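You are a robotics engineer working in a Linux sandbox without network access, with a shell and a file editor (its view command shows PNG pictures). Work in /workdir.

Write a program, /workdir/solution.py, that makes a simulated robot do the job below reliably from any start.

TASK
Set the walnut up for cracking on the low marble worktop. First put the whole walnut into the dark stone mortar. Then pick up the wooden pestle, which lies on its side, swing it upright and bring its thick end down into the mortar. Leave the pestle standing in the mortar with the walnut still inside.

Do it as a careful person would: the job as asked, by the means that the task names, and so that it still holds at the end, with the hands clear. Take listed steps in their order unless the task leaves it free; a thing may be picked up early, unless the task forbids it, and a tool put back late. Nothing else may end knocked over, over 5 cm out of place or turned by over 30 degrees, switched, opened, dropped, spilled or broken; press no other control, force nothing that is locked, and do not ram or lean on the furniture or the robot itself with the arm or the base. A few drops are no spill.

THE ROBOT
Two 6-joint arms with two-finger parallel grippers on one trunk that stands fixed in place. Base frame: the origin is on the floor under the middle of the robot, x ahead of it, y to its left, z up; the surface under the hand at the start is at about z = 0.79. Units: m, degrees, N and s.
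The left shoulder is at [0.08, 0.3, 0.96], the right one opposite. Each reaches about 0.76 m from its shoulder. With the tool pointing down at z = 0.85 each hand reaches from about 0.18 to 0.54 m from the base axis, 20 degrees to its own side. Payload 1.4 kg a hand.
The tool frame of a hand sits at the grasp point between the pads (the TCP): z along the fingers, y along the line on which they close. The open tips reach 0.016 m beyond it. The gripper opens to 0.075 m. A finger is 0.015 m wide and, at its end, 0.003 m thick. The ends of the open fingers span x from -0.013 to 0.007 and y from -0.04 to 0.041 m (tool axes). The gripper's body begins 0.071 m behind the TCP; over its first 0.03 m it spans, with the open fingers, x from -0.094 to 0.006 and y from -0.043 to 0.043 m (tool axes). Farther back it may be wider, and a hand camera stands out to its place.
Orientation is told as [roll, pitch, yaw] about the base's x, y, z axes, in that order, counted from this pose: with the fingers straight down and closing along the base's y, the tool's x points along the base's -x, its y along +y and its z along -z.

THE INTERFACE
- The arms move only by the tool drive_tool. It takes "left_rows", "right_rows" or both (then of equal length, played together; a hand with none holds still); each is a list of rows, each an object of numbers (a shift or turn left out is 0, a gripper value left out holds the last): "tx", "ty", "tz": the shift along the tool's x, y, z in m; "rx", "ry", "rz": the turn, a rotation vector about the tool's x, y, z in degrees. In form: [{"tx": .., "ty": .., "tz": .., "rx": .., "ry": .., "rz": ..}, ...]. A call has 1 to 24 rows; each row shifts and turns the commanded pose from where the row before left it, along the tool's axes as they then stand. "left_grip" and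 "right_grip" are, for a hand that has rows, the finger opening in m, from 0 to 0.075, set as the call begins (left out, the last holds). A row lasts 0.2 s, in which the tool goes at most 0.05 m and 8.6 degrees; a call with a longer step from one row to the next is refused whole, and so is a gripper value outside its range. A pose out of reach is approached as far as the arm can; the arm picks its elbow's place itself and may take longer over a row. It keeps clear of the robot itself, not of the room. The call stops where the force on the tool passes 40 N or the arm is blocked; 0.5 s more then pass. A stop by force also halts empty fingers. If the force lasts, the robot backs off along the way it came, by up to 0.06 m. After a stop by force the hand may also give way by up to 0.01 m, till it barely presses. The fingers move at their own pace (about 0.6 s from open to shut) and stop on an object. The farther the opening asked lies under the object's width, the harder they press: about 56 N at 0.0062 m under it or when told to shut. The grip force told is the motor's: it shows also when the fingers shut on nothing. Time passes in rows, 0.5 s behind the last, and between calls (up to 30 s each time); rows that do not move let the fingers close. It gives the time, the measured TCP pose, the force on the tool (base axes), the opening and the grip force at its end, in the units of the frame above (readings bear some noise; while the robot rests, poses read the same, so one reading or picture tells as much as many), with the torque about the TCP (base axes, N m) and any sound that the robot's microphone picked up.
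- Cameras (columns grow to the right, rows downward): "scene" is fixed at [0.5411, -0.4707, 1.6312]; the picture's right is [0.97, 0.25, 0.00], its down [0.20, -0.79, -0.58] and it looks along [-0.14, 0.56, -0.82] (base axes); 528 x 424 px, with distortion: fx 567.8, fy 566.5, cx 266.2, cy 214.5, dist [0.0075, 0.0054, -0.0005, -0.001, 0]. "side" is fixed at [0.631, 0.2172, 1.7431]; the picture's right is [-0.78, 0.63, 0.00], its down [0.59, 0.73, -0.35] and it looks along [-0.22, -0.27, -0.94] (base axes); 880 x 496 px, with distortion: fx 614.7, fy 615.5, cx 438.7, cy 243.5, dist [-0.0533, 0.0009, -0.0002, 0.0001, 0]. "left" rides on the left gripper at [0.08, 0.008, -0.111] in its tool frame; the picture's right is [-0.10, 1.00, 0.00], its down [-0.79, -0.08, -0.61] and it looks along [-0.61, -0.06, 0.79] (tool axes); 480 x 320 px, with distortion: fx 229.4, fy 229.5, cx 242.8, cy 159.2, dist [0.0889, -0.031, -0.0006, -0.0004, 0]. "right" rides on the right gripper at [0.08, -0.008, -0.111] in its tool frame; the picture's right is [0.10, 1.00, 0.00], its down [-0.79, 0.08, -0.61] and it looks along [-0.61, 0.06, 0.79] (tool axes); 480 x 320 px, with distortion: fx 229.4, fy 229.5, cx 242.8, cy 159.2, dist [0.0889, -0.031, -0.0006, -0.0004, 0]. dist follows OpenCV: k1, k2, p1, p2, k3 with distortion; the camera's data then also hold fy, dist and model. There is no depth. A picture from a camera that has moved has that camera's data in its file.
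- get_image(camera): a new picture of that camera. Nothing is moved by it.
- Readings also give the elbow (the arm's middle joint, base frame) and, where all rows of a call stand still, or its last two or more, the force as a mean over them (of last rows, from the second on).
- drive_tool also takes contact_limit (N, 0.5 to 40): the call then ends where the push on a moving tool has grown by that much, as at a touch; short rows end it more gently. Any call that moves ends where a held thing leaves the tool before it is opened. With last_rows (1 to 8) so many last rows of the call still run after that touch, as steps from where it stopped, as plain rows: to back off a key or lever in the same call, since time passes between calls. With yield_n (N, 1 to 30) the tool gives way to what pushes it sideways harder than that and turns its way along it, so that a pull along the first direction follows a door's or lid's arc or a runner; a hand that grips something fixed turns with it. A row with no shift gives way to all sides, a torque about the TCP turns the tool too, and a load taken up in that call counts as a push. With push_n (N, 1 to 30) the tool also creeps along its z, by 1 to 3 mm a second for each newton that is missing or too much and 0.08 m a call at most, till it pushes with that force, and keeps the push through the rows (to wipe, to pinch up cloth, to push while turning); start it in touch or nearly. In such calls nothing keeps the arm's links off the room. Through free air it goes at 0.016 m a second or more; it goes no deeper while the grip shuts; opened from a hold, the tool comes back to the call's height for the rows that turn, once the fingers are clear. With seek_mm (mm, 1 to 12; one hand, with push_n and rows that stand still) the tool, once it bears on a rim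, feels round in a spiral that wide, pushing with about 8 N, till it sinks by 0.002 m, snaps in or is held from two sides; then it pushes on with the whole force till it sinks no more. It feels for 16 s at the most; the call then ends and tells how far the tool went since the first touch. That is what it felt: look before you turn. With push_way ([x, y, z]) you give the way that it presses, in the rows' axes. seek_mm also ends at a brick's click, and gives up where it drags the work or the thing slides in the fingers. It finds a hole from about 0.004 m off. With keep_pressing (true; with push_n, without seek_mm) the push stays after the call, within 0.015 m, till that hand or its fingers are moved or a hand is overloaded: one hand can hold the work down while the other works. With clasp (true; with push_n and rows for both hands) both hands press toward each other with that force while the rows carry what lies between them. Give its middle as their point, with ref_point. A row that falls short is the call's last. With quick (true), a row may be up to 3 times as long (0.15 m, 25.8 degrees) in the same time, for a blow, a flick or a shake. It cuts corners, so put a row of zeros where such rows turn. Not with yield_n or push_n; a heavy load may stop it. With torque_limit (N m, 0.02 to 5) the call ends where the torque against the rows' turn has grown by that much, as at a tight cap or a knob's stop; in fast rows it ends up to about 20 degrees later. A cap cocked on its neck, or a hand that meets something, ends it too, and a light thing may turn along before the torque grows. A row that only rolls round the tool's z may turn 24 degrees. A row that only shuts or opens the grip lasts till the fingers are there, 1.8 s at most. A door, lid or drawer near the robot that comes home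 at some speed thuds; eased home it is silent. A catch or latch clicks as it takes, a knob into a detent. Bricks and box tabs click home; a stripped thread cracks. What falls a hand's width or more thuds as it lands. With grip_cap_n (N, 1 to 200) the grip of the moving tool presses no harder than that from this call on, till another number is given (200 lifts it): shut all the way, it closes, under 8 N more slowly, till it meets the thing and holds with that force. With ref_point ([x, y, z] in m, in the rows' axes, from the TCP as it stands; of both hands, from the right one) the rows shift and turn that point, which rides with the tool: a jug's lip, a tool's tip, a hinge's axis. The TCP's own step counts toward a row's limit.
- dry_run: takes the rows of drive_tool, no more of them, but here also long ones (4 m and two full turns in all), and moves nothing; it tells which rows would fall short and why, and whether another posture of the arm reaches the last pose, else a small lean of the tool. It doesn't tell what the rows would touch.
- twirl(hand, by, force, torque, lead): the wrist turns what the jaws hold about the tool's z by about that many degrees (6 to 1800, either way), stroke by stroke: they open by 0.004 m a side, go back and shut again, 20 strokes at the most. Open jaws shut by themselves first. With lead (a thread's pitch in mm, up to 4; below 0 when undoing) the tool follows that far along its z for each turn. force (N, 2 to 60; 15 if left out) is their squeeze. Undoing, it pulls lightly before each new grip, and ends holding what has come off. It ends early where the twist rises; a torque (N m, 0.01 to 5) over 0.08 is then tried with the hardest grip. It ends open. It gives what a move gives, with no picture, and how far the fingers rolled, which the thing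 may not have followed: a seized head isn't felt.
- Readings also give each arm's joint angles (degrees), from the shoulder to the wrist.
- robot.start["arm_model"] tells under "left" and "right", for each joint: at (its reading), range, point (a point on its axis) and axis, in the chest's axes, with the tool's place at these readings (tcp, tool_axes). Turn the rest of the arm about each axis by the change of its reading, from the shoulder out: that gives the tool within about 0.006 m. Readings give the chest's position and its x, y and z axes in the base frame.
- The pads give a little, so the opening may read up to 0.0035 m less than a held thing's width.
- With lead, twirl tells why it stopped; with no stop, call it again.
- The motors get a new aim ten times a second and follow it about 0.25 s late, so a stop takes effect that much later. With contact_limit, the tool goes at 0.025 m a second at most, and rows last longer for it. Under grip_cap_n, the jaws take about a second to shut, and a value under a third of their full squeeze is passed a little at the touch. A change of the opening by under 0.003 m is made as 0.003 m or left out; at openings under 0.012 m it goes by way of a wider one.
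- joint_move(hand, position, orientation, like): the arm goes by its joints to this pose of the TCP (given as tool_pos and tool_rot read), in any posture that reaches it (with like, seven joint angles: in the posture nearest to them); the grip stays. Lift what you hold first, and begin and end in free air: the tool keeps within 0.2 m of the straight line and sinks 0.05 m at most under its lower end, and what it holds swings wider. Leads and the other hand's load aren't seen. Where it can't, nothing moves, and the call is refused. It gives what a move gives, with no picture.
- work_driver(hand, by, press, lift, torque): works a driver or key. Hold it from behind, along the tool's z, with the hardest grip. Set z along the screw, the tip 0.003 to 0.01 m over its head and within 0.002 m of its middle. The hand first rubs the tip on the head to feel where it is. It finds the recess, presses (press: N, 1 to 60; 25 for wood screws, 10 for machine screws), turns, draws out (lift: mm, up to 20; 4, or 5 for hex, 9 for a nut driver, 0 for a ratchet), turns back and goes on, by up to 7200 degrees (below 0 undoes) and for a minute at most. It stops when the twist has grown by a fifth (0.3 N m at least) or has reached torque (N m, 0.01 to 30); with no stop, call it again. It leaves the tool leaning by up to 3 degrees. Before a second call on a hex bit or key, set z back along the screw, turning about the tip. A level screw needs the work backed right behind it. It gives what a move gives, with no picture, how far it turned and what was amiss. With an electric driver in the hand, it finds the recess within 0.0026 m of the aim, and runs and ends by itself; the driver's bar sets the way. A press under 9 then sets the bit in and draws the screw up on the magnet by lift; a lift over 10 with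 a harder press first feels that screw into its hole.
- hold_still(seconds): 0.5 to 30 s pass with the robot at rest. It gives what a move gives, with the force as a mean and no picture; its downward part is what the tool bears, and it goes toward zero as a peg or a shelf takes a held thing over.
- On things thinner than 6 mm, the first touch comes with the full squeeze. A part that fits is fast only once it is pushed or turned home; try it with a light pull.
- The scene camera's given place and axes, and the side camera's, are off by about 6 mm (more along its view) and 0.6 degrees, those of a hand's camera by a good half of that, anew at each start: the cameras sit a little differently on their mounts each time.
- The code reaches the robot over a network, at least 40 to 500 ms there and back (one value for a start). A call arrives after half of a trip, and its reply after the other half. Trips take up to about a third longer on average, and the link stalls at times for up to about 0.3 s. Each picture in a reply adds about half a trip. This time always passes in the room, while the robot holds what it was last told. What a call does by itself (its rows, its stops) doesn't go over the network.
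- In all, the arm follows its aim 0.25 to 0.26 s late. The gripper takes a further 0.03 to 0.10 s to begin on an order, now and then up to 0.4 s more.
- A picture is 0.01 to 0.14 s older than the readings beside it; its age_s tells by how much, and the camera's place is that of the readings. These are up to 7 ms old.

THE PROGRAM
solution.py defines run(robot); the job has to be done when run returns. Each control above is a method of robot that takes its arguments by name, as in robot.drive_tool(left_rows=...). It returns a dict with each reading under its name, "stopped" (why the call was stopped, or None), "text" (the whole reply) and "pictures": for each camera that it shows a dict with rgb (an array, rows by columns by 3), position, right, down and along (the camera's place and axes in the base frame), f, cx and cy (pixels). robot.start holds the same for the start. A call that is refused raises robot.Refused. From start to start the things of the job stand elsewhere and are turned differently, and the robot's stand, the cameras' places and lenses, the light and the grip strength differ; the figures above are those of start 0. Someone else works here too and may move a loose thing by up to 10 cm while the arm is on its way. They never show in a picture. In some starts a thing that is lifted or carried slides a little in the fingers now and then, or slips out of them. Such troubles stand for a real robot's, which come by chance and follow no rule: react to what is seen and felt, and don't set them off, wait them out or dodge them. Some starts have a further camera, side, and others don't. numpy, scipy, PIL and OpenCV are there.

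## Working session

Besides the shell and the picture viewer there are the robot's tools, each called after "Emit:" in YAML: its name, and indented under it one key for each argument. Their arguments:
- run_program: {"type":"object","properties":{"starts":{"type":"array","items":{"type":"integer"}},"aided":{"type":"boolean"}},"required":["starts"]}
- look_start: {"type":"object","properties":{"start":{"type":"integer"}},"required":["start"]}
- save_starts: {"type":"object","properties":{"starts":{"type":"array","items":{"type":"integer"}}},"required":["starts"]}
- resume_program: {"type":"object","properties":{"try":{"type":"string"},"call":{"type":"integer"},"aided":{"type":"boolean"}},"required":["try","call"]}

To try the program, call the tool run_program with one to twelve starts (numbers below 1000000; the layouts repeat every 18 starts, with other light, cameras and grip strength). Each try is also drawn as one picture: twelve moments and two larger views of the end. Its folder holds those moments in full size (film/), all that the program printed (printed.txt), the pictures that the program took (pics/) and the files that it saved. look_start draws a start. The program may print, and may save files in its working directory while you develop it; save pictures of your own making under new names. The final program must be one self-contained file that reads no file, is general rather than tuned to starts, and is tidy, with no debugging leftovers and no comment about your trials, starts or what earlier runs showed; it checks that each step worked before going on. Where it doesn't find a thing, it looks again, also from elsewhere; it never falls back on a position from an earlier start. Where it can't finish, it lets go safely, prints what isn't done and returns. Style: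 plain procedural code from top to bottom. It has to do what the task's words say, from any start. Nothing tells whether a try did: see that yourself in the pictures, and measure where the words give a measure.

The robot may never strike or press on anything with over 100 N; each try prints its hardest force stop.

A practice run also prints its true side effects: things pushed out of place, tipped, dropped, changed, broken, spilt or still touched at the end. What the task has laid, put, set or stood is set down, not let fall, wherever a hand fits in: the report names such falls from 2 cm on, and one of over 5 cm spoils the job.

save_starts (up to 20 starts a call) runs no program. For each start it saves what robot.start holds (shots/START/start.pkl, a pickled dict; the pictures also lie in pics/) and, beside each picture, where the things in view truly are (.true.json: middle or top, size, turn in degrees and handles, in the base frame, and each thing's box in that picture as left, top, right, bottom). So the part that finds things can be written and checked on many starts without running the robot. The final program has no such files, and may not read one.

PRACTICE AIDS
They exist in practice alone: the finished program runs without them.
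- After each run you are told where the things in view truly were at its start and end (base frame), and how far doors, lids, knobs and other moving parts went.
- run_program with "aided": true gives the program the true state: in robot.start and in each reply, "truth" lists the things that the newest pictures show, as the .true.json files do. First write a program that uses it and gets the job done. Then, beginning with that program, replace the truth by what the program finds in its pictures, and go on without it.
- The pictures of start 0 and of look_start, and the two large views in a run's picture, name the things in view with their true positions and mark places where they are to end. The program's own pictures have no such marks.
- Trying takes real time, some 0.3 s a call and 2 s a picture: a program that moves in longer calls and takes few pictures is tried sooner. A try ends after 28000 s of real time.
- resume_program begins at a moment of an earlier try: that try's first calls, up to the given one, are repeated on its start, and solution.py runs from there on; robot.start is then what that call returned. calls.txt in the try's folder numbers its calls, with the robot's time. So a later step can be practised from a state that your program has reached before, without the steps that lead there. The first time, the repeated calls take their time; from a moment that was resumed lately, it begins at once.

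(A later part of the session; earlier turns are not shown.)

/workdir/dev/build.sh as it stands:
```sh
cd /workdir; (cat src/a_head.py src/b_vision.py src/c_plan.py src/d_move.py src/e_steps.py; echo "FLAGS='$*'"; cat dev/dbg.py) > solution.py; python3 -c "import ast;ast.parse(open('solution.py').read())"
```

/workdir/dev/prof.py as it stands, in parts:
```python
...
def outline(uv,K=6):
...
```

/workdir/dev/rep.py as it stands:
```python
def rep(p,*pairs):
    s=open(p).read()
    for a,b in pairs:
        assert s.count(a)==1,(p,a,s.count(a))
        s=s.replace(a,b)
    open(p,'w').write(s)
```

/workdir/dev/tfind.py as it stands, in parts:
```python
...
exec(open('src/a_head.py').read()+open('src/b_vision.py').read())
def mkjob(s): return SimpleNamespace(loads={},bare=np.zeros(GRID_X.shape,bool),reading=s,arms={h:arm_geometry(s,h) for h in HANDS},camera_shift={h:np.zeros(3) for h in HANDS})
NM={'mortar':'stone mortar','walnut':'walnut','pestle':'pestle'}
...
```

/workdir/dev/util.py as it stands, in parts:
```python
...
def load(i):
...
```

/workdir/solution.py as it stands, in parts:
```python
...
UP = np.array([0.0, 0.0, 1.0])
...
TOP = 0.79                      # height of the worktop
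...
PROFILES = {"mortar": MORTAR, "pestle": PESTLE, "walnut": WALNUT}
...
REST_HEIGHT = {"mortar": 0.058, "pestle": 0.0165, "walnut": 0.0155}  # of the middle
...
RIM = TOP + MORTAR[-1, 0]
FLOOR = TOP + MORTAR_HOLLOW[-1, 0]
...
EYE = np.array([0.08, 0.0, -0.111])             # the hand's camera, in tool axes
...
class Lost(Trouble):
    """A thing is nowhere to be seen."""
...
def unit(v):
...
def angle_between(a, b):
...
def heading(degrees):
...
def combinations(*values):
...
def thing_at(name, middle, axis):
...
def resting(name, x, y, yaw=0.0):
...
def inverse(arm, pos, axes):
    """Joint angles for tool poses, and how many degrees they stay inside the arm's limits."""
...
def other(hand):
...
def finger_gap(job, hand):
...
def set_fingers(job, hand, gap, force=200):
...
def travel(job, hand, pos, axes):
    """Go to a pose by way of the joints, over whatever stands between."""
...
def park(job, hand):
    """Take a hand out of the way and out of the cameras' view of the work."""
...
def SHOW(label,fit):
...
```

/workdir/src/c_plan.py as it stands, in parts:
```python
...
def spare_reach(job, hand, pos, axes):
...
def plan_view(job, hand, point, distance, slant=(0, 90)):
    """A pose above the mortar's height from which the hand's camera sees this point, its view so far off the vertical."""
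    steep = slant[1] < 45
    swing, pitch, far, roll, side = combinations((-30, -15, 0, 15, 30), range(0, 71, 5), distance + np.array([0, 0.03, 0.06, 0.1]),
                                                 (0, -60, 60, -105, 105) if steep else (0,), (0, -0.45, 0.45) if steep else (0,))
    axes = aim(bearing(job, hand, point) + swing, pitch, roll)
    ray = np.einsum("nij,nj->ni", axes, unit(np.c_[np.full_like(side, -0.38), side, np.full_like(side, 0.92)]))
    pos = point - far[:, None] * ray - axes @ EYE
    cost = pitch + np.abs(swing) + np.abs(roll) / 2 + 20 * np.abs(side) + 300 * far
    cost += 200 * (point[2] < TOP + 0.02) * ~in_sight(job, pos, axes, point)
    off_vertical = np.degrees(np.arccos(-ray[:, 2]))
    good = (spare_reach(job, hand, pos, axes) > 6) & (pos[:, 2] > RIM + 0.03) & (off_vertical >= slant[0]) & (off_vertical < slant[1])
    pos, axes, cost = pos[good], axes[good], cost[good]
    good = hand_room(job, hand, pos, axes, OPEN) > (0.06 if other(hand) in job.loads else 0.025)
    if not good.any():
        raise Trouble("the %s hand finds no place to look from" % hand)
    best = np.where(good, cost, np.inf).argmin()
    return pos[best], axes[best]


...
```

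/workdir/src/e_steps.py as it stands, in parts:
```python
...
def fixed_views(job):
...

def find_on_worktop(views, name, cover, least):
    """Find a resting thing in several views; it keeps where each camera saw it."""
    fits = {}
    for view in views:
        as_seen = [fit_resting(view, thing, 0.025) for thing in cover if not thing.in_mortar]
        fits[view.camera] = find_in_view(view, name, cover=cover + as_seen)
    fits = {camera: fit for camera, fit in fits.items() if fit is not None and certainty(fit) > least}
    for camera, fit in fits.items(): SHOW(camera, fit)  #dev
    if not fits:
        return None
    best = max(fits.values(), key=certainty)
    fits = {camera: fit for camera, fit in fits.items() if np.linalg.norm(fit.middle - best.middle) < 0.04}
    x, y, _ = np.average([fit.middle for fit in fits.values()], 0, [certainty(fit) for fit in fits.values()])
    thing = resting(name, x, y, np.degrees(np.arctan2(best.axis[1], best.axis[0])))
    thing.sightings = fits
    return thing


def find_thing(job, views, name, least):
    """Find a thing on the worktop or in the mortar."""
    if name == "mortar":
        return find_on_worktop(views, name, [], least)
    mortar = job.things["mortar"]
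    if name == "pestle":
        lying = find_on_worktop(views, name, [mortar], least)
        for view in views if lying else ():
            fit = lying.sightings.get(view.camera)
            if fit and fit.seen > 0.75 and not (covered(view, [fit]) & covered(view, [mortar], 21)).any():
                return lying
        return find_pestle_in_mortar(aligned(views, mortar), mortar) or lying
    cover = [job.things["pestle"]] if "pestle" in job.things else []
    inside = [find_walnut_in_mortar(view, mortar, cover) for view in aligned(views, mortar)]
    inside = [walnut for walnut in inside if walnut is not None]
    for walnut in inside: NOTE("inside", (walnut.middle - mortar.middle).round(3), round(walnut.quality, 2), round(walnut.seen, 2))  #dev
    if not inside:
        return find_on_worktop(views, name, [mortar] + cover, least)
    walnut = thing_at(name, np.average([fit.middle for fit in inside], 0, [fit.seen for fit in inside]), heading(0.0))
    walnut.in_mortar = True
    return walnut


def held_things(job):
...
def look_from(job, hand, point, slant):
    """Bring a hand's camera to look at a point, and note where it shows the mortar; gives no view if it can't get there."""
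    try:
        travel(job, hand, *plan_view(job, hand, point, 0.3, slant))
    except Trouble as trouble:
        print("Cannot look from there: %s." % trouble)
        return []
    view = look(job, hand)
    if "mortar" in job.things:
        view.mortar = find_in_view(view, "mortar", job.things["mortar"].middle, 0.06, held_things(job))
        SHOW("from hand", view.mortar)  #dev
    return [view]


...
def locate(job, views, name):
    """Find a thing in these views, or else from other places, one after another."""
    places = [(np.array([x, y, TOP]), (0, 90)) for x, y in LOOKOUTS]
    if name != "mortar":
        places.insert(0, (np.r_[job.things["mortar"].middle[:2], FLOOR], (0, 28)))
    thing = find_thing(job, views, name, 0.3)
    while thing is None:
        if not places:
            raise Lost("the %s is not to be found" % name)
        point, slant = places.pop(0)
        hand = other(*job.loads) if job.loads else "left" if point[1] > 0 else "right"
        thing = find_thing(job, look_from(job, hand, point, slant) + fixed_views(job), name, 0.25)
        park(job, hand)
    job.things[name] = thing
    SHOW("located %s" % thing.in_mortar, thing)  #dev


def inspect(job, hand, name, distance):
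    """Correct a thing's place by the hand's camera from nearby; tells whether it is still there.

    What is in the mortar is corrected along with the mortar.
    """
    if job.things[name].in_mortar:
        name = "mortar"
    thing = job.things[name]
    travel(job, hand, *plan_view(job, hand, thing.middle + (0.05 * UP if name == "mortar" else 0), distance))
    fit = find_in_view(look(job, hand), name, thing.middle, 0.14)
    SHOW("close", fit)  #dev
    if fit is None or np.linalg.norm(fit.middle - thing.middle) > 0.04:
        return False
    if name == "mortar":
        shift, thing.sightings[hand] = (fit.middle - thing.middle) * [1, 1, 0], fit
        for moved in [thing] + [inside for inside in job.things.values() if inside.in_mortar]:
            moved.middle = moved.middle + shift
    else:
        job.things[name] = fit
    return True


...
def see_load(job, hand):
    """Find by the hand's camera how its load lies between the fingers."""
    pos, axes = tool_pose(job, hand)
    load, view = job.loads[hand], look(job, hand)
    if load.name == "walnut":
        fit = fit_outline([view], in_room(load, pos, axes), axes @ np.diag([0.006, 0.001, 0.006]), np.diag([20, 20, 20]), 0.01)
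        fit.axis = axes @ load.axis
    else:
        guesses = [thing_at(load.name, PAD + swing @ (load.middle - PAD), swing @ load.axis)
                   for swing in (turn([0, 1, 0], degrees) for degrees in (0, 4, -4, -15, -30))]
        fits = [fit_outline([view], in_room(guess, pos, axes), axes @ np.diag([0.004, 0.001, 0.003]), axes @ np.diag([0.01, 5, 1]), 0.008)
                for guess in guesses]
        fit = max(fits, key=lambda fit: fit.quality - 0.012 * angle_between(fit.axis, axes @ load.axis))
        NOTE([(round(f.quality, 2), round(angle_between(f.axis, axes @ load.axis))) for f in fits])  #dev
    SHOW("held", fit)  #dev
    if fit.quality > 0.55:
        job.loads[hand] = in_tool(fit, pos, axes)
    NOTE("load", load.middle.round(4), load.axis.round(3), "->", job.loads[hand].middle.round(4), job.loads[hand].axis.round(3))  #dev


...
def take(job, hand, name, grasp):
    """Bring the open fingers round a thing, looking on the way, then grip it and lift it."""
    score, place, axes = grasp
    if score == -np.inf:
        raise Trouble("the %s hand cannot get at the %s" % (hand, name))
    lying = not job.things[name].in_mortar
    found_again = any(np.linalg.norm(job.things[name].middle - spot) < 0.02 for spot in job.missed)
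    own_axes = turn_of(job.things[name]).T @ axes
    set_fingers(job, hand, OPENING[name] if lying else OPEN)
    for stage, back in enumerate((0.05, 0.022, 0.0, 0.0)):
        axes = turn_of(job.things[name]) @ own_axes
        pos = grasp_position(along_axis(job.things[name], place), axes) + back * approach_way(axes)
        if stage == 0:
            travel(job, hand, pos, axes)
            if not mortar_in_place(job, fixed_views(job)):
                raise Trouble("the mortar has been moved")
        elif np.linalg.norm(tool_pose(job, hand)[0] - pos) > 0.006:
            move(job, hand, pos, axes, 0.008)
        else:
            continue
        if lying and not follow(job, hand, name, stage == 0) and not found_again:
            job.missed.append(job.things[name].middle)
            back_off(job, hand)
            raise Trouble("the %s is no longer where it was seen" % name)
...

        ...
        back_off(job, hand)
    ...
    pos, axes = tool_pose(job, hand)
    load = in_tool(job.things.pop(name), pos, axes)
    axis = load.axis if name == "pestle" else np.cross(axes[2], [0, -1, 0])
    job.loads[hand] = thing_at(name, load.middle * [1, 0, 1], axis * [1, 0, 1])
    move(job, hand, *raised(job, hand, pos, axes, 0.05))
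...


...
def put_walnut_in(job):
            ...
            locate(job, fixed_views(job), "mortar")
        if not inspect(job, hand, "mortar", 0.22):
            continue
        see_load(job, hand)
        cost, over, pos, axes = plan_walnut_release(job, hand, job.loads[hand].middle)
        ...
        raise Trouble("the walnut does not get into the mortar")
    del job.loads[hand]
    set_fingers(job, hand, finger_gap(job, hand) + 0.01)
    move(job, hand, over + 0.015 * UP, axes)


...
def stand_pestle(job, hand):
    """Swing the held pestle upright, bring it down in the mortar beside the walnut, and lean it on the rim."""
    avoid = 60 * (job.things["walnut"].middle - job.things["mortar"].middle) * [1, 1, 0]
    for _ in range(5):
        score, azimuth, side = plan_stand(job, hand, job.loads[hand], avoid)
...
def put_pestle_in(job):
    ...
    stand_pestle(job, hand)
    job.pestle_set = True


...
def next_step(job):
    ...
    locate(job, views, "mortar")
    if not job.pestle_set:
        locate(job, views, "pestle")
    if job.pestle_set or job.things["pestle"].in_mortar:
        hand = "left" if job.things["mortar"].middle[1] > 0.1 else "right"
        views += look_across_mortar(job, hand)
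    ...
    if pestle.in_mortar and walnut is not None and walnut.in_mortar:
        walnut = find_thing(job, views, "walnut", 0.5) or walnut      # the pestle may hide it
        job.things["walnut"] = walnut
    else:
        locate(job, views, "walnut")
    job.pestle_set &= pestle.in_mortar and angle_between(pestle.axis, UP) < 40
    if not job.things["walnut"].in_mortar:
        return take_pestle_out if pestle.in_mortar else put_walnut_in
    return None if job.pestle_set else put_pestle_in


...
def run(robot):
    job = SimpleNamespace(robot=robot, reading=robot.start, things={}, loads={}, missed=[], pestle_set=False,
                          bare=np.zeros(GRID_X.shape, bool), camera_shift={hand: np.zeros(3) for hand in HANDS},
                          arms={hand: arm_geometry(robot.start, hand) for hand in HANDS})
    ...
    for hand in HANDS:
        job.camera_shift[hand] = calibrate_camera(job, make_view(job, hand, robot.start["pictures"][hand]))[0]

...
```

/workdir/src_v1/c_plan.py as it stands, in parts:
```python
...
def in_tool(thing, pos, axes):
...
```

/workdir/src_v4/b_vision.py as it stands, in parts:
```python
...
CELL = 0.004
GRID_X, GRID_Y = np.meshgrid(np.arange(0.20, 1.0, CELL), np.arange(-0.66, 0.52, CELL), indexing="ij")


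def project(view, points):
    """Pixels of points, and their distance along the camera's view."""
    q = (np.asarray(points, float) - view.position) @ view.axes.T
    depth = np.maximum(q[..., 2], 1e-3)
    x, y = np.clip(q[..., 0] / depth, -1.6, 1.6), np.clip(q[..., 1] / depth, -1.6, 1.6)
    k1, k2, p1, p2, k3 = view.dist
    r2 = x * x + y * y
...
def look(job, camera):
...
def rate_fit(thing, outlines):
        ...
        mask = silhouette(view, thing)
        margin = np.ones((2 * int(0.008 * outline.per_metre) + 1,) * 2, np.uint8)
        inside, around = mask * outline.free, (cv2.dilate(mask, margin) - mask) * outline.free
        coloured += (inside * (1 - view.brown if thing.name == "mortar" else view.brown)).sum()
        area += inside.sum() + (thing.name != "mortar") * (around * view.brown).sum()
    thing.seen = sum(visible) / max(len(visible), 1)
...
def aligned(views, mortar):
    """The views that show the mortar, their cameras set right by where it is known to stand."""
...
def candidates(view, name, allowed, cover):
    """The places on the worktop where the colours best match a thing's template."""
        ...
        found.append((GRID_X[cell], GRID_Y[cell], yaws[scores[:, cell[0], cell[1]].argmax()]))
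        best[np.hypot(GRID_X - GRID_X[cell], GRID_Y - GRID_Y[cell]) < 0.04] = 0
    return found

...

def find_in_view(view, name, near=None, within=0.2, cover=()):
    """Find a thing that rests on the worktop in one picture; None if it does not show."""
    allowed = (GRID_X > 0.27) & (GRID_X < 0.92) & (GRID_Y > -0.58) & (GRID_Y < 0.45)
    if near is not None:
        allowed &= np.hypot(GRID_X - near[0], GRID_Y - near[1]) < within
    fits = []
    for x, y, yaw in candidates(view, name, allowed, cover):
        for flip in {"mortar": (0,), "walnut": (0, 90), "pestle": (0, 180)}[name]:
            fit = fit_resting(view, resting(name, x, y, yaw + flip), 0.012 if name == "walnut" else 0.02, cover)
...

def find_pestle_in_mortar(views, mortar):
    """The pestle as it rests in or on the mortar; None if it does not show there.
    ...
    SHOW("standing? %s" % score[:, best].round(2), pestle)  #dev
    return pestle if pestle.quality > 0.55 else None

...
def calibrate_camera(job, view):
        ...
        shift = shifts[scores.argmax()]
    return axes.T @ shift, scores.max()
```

```bash
cd /workdir; python3 - <<'EOF'
import glob,re
N=[]
for f in sorted(glob.glob('runs/01[5-7]*/trace.txt')):
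    for l in open(f):
        m=re.match(r'standing\? \[\s*(\S+)\s+(\S+)\s*\] #(\d+)',l)
        if m: N.append((min(float(m.group(1)),float(m.group(2))),m.group(1),m.group(2),f[5:-10],m.group(3)))
print([n for n in sorted(N) if .08<n[0]<.7]); print(sum(n[0]<=.08 for n in N))
EOF
cat dev/t14.py; grep -v "^  travel" runs/017_start342002/trace.txt | cut -c1-175 | sed -n 150,235p | grep -v "^    c.* r n" | head -70
```

```text
[(0.1, '0.17', '0.1', '015_start40010', '0'), (0.12, '0.25', '0.12', '017_start120600', '0'), (0.14, '0.32', '0.14', '017_start231301', '0'), (0.16, '0.33', '0.16', '017_start231301', '12'), (0.21, '0.21', '0.97', '015_start40005', '23'), (0.3, '0.68', '0.3', '015_start40012', '9'), (0.32, '0.32', '0.38', '015_start40003', '0'), (0.33, '0.33', '0.56', '015_start40003', '11'), (0.43, '0.66', '0.43', '015_start40012', '0'), (0.53, '0.53', '0.55', '017_start342002', '27'), (0.65, '0.65', '0.77', '017_start281711', '35')]
29
import sys,glob,re; sys.path.insert(0,'dev')
from vlog import *
for f in ('c_plan','d_move','e_steps'): exec(open('src/%s.py'%f).read())
def SHOW(*a): pass
def NOTE(*a): pass
import tfind; tfind.SHOW=SHOW
from multiprocessing import Pool
def one(run):
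    V=views(run); out=[]; seen=set()
    for k in map(int,re.findall(r'TRUE survey #(\d+)',open(run+'/trace.txt').read())):
        e,job=V[k]; T=e['truth']; key=str([np.round(T[n]['centre'],2) for n in('pestle','walnut') if n in T])
        if key in seen or 'pestle' not in T: continue
        seen.add(key)
        ks=[k] if e['camera']=='scene' else [k-1,k]
        for use in ([ks[:1],ks] if len(ks)>1 else [ks]):
            job.things={}
            vs=[make_view(job,V[j][0]['camera'],V[j][0]['picture']) for j in use]; res=[]
            for n in('mortar','pestle','walnut'):
                t=find_thing(job,vs,n,.3)
                if t is None:
                    res.append('-')
                    if n=='mortar': break
                    continue
                job.things[n]=t; d=np.linalg.norm(t.middle-T[NM[n]]['centre']) if NM[n] in T else 9
                res.append('ok' if d<.035 else 'BAD%.2f'%d)
            out.append((run[5:],use,res,T['pestle']['centre'][2]>.85,'walnut' in T and T['walnut']['centre'][2]>.825))
    return out
if __name__=='__main__':
    runs=sorted(r[:-8] for p in sys.argv[1:] for r in glob.glob('runs/%s/log.pkl'%p))
    R=sum(Pool(4).map(one,runs),[])
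    from collections import Counter
    print(Counter((len(r[1]),r[3],r[4],tuple(x[:3] for x in r[2])) for r in R))
    for r in R:
        if any('BAD' in x for x in r[2]) or '-' in r[2][:2]: print(r)
    c94 t161 l n4 {'left_grip': 0.075, 'grip_cap_n': 200} -> [0.3866, 0.0053, 1.0267] [-0.5, -20.5, -41.9] gap 0.0750 F[-2.9, 3.0, -2.7] 
    c95 t166 l n24  -> [0.4872, 0.0061, 1.0584] [-76.1, -78.6, -1.1] gap 0.0750 F[4.4, -1.1, -0.2] 
    c96 t167 l n4  -> [0.4891, 0.0104, 0.9915] [-72.7, -73.3, -6.0] gap 0.0750 F[0.4, 0.6, 1.5] 
still? scene 0.000 #34 mortar [ 0.4366 -0.0411  0.8485] [-0. -0.  1.] q 0.90 seen 1.00 fill 0.81 apart 0.90 strain 0.1 
    c98 t169 l n4  -> [0.4887, -0.0026, 0.9676] [-73.0, -72.9, -6.2] gap 0.0750 F[-5.0, 3.2, 2.4] 
    c99 t170 l n4  -> [0.4861, -0.0223, 0.9511] [-72.4, -72.4, -6.5] gap 0.0750 F[-3.8, 1.4, 0.7] 
target [ 0.4874 -0.0229  0.9539] [ 0.4861 -0.0223  0.9511]
    c100 t174 l n4 {'left_grip': 0.0, 'grip_cap_n': 30} -> [0.4879, -0.0228, 0.9523] [-72.4, -72.7, -6.2] gap 0.0000 F[-1.4, 2.4, 0.0] 
    c101 t176 l n4 {'left_grip': 0.06, 'grip_cap_n': 200} -> [0.4878, -0.0229, 0.9524] [-72.4, -72.7, -6.2] gap 0.0599 F[-1.9, 1.1, 0.9] 
    c102 t178 l n7  -> [0.4912, 0.0205, 0.9884] [-72.0, -71.8, -6.4] gap 0.0599 F[0.0, -1.1, -2.8] 
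TROUBLE the left hand missed the pestle
    c103 t183 l n22  -> [0.404, 0.3038, 0.9603] [-0.1, -11.3, -0.1] gap 0.0599 F[-0.1, 0.3, 1.4] 
TRUE survey #35
scene #35 mortar [ 0.4366 -0.0409  0.8483] [-0. -0.  1.] q 0.89 seen 1.00 fill 0.81 apart 0.92 strain 0.2 
located False #35 mortar [ 0.4366 -0.0409  0.848 ] [0. 0. 1.] q 0.00 
standing? [0.84 0.85] #35 pestle [ 0.4814 -0.0529  0.9137] [0.29 0.   0.96] q 0.84 
located True #35 pestle [ 0.4814 -0.0529  0.9137] [0.29 0.   0.96] q 0.84 
from hand #36 mortar [ 0.4413 -0.0285  0.8585] [-0.03 -0.05  1.  ] q 0.88 seen 0.94 fill 0.88 apart 0.97 strain 1.5 
right #36 pestle [0.8047 0.1478 0.8085] [ 0.85  0.52 -0.03] q 1.00 seen 0.35 fill 0.74 apart 0.96 strain 0.1 
standing? [0.83 0.88] #36 pestle [ 0.4814 -0.0529  0.9137] [0.29 0.   0.96] q 0.83 
located True #36 pestle [ 0.4814 -0.0529  0.9137] [0.29 0.   0.96] q 0.83 
inside [-0.009  0.018 -0.012] 0.67 0.47
close #37 mortar [ 0.4441 -0.0284  0.8525] [ 0.02 -0.04  1.  ] q 0.81 seen 0.87 fill 0.79 apart 0.97 strain 1.3 
grasp ((6.274799117838994), (0.14)) 79.73351851598864
still? scene 0.000 #38 mortar [ 0.4368 -0.0408  0.8482] [-0. -0.  1.] q 0.79 seen 0.41 fill 0.78 apart 0.85 strain 0.1 
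target [ 0.4976 -0.0451  0.9545] [ 0.4981 -0.046   0.9548]
[(np.float32(0.33), 0), (np.float32(0.26), 4), (np.float32(0.38), 4), (np.float32(0.59), 15), ((0.71), 30)]
held #39 pestle [ 0.4971 -0.0303  0.9433] [ 0.08 -0.22  0.97] q 0.59 seen 0.27 fill 0.29 apart 0.24 strain 0.3 
load [ 0.0448 -0.      0.0046] [-1.     0.     0.008] -> [0.0439 0.0003 0.0166] [-0.968 -0.    -0.251]
stand 4.73 [0.0, -90.0, 39.0, 0.04] [-0.54  1.08 -0.  ]
still? scene 0.000 #40 mortar [ 0.4367 -0.0409  0.8484] [-0. -0.  1.] q 0.86 seen 0.87 fill 0.92 apart 0.90 strain 0.1 
    c121 t218 l n14  -> [0.3235, 0.0767, 1.0219] [-0.5, -39.0, -40.3] gap 0.0599 F[4.2, -1.8, 3.9] 
from hand #41 mortar [ 0.4297 -0.022   0.8272] [ 0.1  -0.06  0.99] q 0.97 seen 0.76 fill 0.96 apart 1.00 strain 2.8 
sighted #41 pestle [ 0.4311 -0.0513  1.0369] [0.04 0.02 1.  ] q 0.16 seen 0.65 fill 0.31 apart 0.44 strain 1.8 
sighted #41 pestle [ 0.439  -0.0572  1.0531] [0.02 0.03 1.  ] q 0.11 seen 0.60 fill 0.27 apart 0.44 strain 1.5 
sighted #41 pestle [ 0.4427 -0.0676  1.023 ] [0.02 0.07 1.  ] q 0.16 seen 0.77 fill 0.31 apart 0.46 strain 2.2 
first touch [ 0.038 -0.     0.076]
slid [0.038 0.001 0.077]
slid [0.039 0.002 0.077]
slid [0.039 0.004 0.076]
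stand 4.58 [30.0, 120.0, 31.0, 0.024] [ 0.87 -1.22  0.  ]
still? scene 0.000 #42 mortar [ 0.4364 -0.041   0.8479] [-0. -0.  1.] q 0.85 seen 0.89 fill 0.91 apart 0.91 strain 0.1 
    c132 t242 l n3  -> [0.3368, 0.0643, 1.0004] [-0.2, -44.8, -40.2] gap 0.0599 F[0.5, -1.3, 0.6] 
from hand #43 mortar [ 0.4312 -0.0239  0.8278] [ 0.11 -0.05  0.99] q 0.82 seen 0.65 fill 0.96 apart 0.84 strain 2.6 
sighted #43 pestle [ 0.4199 -0.0259  1.0549] [0.22 0.2  0.95] q 0.81 seen 0.57 fill 0.71 apart 0.77 strain 4.6 
sighted #43 pestle [ 0.4196 -0.0248  1.0565] [0.22 0.19 0.96] q 0.77 seen 0.56 fill 0.71 apart 0.77 strain 4.5 
sighted #43 pestle [ 0.4158 -0.0284  1.041 ] [0.23 0.19 0.96] q 0.72 seen 0.61 fill 0.70 apart 0.76 strain 4.6 
  seen-kin [-6. -6. -4.] tilt kin 0.5 seen 17.5
first touch [-0.012  0.014  0.022]
slid [-0.011  0.016 -0.002]
leaned
let go
    c143 t266 l n14  -> [0.4028, 0.3023, 0.9527] [0.4, -10.7, 0.3] gap 0.0599 F[-6.0, -0.5, -2.7] 
TRUE survey #44
scene #44 mortar [ 0.4367 -0.0411  0.8486] [-0. -0.  1.] q 0.90 seen 1.00 fill 0.79 apart 0.93 strain 1.5 
located False #44 mortar [ 0.4367 -0.0411  0.848 ] [0. 0. 1.] q 0.00 
```

```bash
cd /workdir; cat > /tmp/ed2.py <<'EOF'
import sys; sys.path.insert(0,'dev')
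from rep import rep
rep('src/b_vision.py',
('''np.arange(-0.66, 0.52, CELL), indexing="ij")

''','''np.arange(-0.66, 0.52, CELL), indexing="ij")
WORK_AREA = (GRID_X > 0.27) & (GRID_X < 0.92) & (GRID_Y > -0.58) & (GRID_Y < 0.45)


def around(point, radius):
    """The cells of the grid that lie so near a point."""
    return np.hypot(GRID_X - point[0], GRID_Y - point[1]) < radius

'''),
('''        best[np.hypot(GRID_X - GRID_X[cell], GRID_Y - GRID_Y[cell]) < 0.04] = 0
''','''        best[around(found[-1], 0.04)] = 0
'''),
('''def find_in_view(view, name, near=None, within=0.2, cover=()):
    """Find a thing that rests on the worktop in one picture; None if it does not show."""
    allowed = (GRID_X > 0.27) & (GRID_X < 0.92) & (GRID_Y > -0.58) & (GRID_Y < 0.45)
    if near is not None:
        allowed &= np.hypot(GRID_X - near[0], GRID_Y - near[1]) < within
    fits = []
    for x, y, yaw in candidates(view, name, allowed, cover):
''','''def find_in_view(view, name, allowed=True, cover=()):
    """Find a thing that rests on the allowed cells of the worktop in one picture; None if it does not show."""
    fits = []
    for x, y, yaw in candidates(view, name, allowed & WORK_AREA, cover):
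'''),
('''def find_pestle_in_mortar(views, mortar):''','''def find_pestle_in_mortar(views, mortar, least):'''),
('''    return pestle if pestle.quality > 0.55 else None''','''    return pestle if pestle.quality > least else None'''),
('''        margin = np.ones((2 * int(0.008 * outline.per_metre) + 1,) * 2, np.uint8)
        inside, around = mask * outline.free,''','''        margin = np.ones((2 * int(0.008 * outline.per_metre) + 1,) * 2, np.uint8)
        inside, beside = mask * outline.free,'''),
('''(around * view.brown).sum()''','''(beside * view.brown).sum()'''),
('''    return axes.T @ shift, scores.max()''','''    return axes.T @ shift'''),
)
rep('src/c_plan.py',
('''    """A pose above the mortar's height from which the hand's camera sees this point, its view so far off the vertical."""
    steep = slant[1] < 45
    swing, pitch, far, roll, side = combinations((-30, -15, 0, 15, 30), range(0, 71, 5), distance + np.array([0, 0.03, 0.06, 0.1]),
                                                 (0, -60, 60, -105, 105) if steep else (0,), (0, -0.45, 0.45) if steep else (0,))
''','''    """A pose above the mortar's height from which the hand's camera sees this point.

    Its view is so many degrees off the vertical as slant says, or as near to that as the arm gets.
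    """
    rolls, sides = ((0, -60, 60, -108, 108), (0, -0.3, 0.3, -0.55, 0.55)) if slant[1] < 45 else ((0,), (0,))
    distances = distance + np.array([0, 0.03, 0.06, 0.1, 0.15])
    swing, pitch, far, roll, side = combinations((-30, -15, 0, 15, 30), range(0, 71, 5), distances, rolls, sides)
'''),
('''    good = (spare_reach(job, hand, pos, axes) > 6) & (pos[:, 2] > RIM + 0.03) & (off_vertical >= slant[0]) & (off_vertical < slant[1])
''','''    cost += 12 * np.abs(off_vertical - np.clip(off_vertical, *slant))
    good = (spare_reach(job, hand, pos, axes) > 6) & (pos[:, 2] > RIM + 0.03)
'''))
rep('src/e_steps.py',
('''def find_on_worktop(views, name, cover, least):
    """Find a resting thing in several views; it keeps where each camera saw it."""
    fits = {}
''','''def find_on_worktop(job, views, name, cover, least):
    """Find a resting thing in several views, but not where close looks have missed it twice.

    The thing keeps where each camera saw it.
    """
    allowed, fits = name == "mortar" or job.misses[name] < 2, {}
'''),
('''find_in_view(view, name, cover=cover + as_seen)''','''find_in_view(view, name, allowed, cover + as_seen)'''),
('''        return find_on_worktop(views, name, [], least)''','''        return find_on_worktop(job, views, name, [], least)'''),
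('''        lying = find_on_worktop(views, name, [mortar], least)''','''        lying = find_on_worktop(job, views, name, [mortar], least)'''),
('''find_pestle_in_mortar(aligned(views, mortar), mortar) or lying''','''find_pestle_in_mortar(aligned(views, mortar), mortar, 0.35 if "pestle" in job.put_in else 0.55) or lying'''),
('''        return find_on_worktop(views, name, [mortar] + cover, least)
    walnut = thing_at(name, np.average([fit.middle for fit in inside], 0, [fit.seen for fit in inside]), heading(0.0))
    walnut.in_mortar = True
    return walnut
''','''        return find_on_worktop(job, views, name, [mortar] + cover, least)
    return walnut_in_mortar(np.average([fit.middle for fit in inside], 0, [fit.seen for fit in inside]))
'''),
('''def find_thing(job, views, name, least):''','''def walnut_in_mortar(place):
    walnut = thing_at("walnut", np.r_[place[:2], FLOOR + REST_HEIGHT["walnut"]], heading(0.0))
    walnut.in_mortar = True
    return walnut


def find_thing(job, views, name, least):'''),
('''find_in_view(view, "mortar", job.things["mortar"].middle, 0.06, held_things(job))''','''find_in_view(view, "mortar", around(job.things["mortar"].middle, 0.06), held_things(job))'''),
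('''    while thing is None:
        if not places:
            raise Lost("the %s is not to be found" % name)
        point, slant = places.pop(0)
        hand = other(*job.loads) if job.loads else "left" if point[1] > 0 else "right"
        thing = find_thing(job, look_from(job, hand, point, slant) + fixed_views(job), name, 0.25)
        park(job, hand)
    job.things[name] = thing
''','''    while thing is None and places:
        point, slant = places.pop(0)
        hand = other(*job.loads) if job.loads else "left" if point[1] > 0 else "right"
        thing = find_thing(job, look_from(job, hand, point, slant) + fixed_views(job), name, 0.25)
        park(job, hand)
    if thing is None and name == "walnut" and name in job.put_in:
        print("The walnut was let go inside the mortar and shows nowhere else, so the wall hides it.")
        thing = walnut_in_mortar(job.things["mortar"].middle)
    if thing is None:
        raise Lost("the %s is not to be found" % name)
    job.things[name] = thing
'''),
('''    travel(job, hand, *plan_view(job, hand, thing.middle + (0.05 * UP if name == "mortar" else 0), distance))
    fit = find_in_view(look(job, hand), name, thing.middle, 0.14)
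    SHOW("close", fit)  #dev
    if fit is None or np.linalg.norm(fit.middle - thing.middle) > 0.04:
        return False
''','''    point, slant = (thing.middle + 0.05 * UP, (0, 65)) if name == "mortar" else (thing.middle, (0, 90))
    travel(job, hand, *plan_view(job, hand, point, distance, slant))
    fit = find_in_view(look(job, hand), name, around(thing.middle, 0.14))
    SHOW("close", fit)  #dev
    if fit is None or np.linalg.norm(fit.middle - thing.middle) > 0.04:
        job.misses[name] += around(thing.middle, 0.025)
        return False
'''),
('''    if fit.quality > 0.55:
        job.loads[hand] = in_tool(fit, pos, axes)''','''    if fit.quality > 0.55 and fit.filled > 0.55:
        job.loads[hand] = in_tool(fit, pos, axes)'''),
('''    found_again = any(np.linalg.norm(job.things[name].middle - spot) < 0.02 for spot in job.missed)
''','''    found_again = job.misses[name][around(job.things[name].middle, CELL)].any()
'''),
('''            job.missed.append(job.things[name].middle)
''','''            job.misses[name] += around(job.things[name].middle, 0.025)
'''),
('''    load = in_tool(job.things.pop(name), pos, axes)
''','''    load = in_tool(job.things.pop(name), pos, axes)
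    job.put_in.discard(name)
'''),
('''        if not inspect(job, hand, "mortar", 0.22):
            continue
''','''        if not inspect(job, hand, "mortar", 0.22 + 0.06 * attempt) and attempt < 3:
            continue
'''),
('''    del job.loads[hand]
    set_fingers(job, hand, finger_gap(job, hand) + 0.01)
''','''    del job.loads[hand]
    set_fingers(job, hand, finger_gap(job, hand) + 0.01)
    job.put_in.add("walnut")
'''),
('''    avoid = 60 * (job.things["walnut"].middle - job.things["mortar"].middle) * [1, 1, 0]
''','''    avoid = np.clip(60 * (job.things["walnut"].middle - job.things["mortar"].middle), -1.5, 1.5) * [1, 1, 0]
'''),
('''    job.pestle_set = True
''','''    job.put_in.add("pestle")
'''),
('''    if not job.pestle_set:
        locate(job, views, "pestle")
    if job.pestle_set or job.things["pestle"].in_mortar:
''','''    if "pestle" not in job.put_in:
        locate(job, views, "pestle")
    if "pestle" in job.put_in or job.things["pestle"].in_mortar:
'''),
('''        walnut = find_thing(job, views, "walnut", 0.5) or walnut      # the pestle may hide it
        job.things["walnut"] = walnut
''','''        job.things["walnut"] = find_thing(job, views, "walnut", 0.5) or walnut      # the pestle may hide it
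'''),
('''    job.pestle_set &= pestle.in_mortar and angle_between(pestle.axis, UP) < 40
''','''    if not pestle.in_mortar or angle_between(pestle.axis, UP) > 40:
        job.put_in.discard("pestle")
'''),
('''    return None if job.pestle_set else put_pestle_in''','''    return None if "pestle" in job.put_in else put_pestle_in'''),
('''things={}, loads={}, missed=[], pestle_set=False,
                          bare=np.zeros(GRID_X.shape, bool), camera_shift''','''things={}, loads={}, put_in=set(),
                          bare=np.zeros(GRID_X.shape, bool), misses={name: np.zeros(GRID_X.shape) for name in PROFILES},
                          camera_shift'''),
('''robot.start["pictures"][hand]))[0]''','''robot.start["pictures"][hand]))'''),
)
rep('dev/tfind.py',("return SimpleNamespace(loads={},","return SimpleNamespace(loads={},put_in=set(),misses={n:np.zeros(GRID_X.shape) for n in PROFILES},"))
EOF
python3 /tmp/ed2.py && sh dev/build.sh noside && grep -n "pestle_set\|missed\b\|calibrate_camera" solution.py
cat > dev/t21.py <<'EOF'
import sys,time; sys.path.insert(0,'dev')
from tfind import *
exec(open('src/c_plan.py').read())
s,T=load(0); job=mkjob(s)
def say(hand,point,d,slant):
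    t=time.time()
    try: pos,axes=plan_view(job,hand,point,d,slant)
    except Trouble: return '   none   '
    r=point-pos-axes@EYE; return '%2d deg %.2f r%4d %.1fs'%(np.degrees(np.arccos(-unit(r)[2])),np.linalg.norm(r),inverse(job.arms[hand],pos,axes)[0][5],time.time()-t)
for x,y in ((.44,-.04),(.55,-.17),(.61,.02),(.65,0),(.69,0),(.72,0),(.755,.024),(.8,0),(.84,0)):
    job.things={'mortar':resting('mortar',x,y)}; h='left' if y>0 else 'right'
    print(x,y,'| inspect',say(h,np.array([x,y,TOP+.108]),.22,(0,65)),'| inside',say(h,np.array([x,y,FLOOR]),.3,(0,28)),'| across',say(h,np.array([x,y,RIM]),.3,(55,75)))
EOF
python3 dev/t21.py
```

```text
627:def calibrate_camera(job, view):
1004:    """Find a resting thing in several views, but not where close looks have missed it twice.
1213:        raise Trouble("the %s hand missed the %s" % (hand, name))
1435:        job.camera_shift[hand] = calibrate_camera(job, make_view(job, hand, robot.start["pictures"][hand]))
0.44 -0.04 | inspect 37 deg 0.22 r   0 0.0s | inside 27 deg 0.30 r  51 0.1s | across 57 deg 0.30 r   0 0.0s
0.55 -0.17 | inspect 42 deg 0.22 r   0 0.0s | inside 28 deg 0.30 r  58 0.1s | across 57 deg 0.30 r   0 0.0s
0.61 0.02 | inspect 57 deg 0.22 r   0 0.0s | inside 27 deg 0.30 r 107 0.1s | across 57 deg 0.30 r   0 0.0s
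0.65 0 | inspect 62 deg 0.22 r   0 0.0s | inside 22 deg 0.30 r 104 0.1s | across 57 deg 0.30 r   0 0.0s
0.69 0 | inspect 62 deg 0.28 r   0 0.0s | inside 25 deg 0.30 r 104 0.1s | across 62 deg 0.30 r   0 0.0s
0.72 0 | inspect 62 deg 0.32 r   0 0.0s | inside 26 deg 0.30 r 104 0.1s | across 67 deg 0.30 r   0 0.0s
0.755 0.024 | inspect 62 deg 0.37 r   0 0.0s | inside 26 deg 0.30 r 104 0.1s | across 67 deg 0.30 r   0 0.0s
0.8 0 | inspect 67 deg 0.37 r   0 0.0s | inside 31 deg 0.36 r 105 0.1s | across 72 deg 0.33 r   0 0.0s
0.84 0 | inspect 72 deg 0.37 r   0 0.0s | inside 36 deg 0.36 r 106 0.0s | across 72 deg 0.36 r   0 0.0s
```

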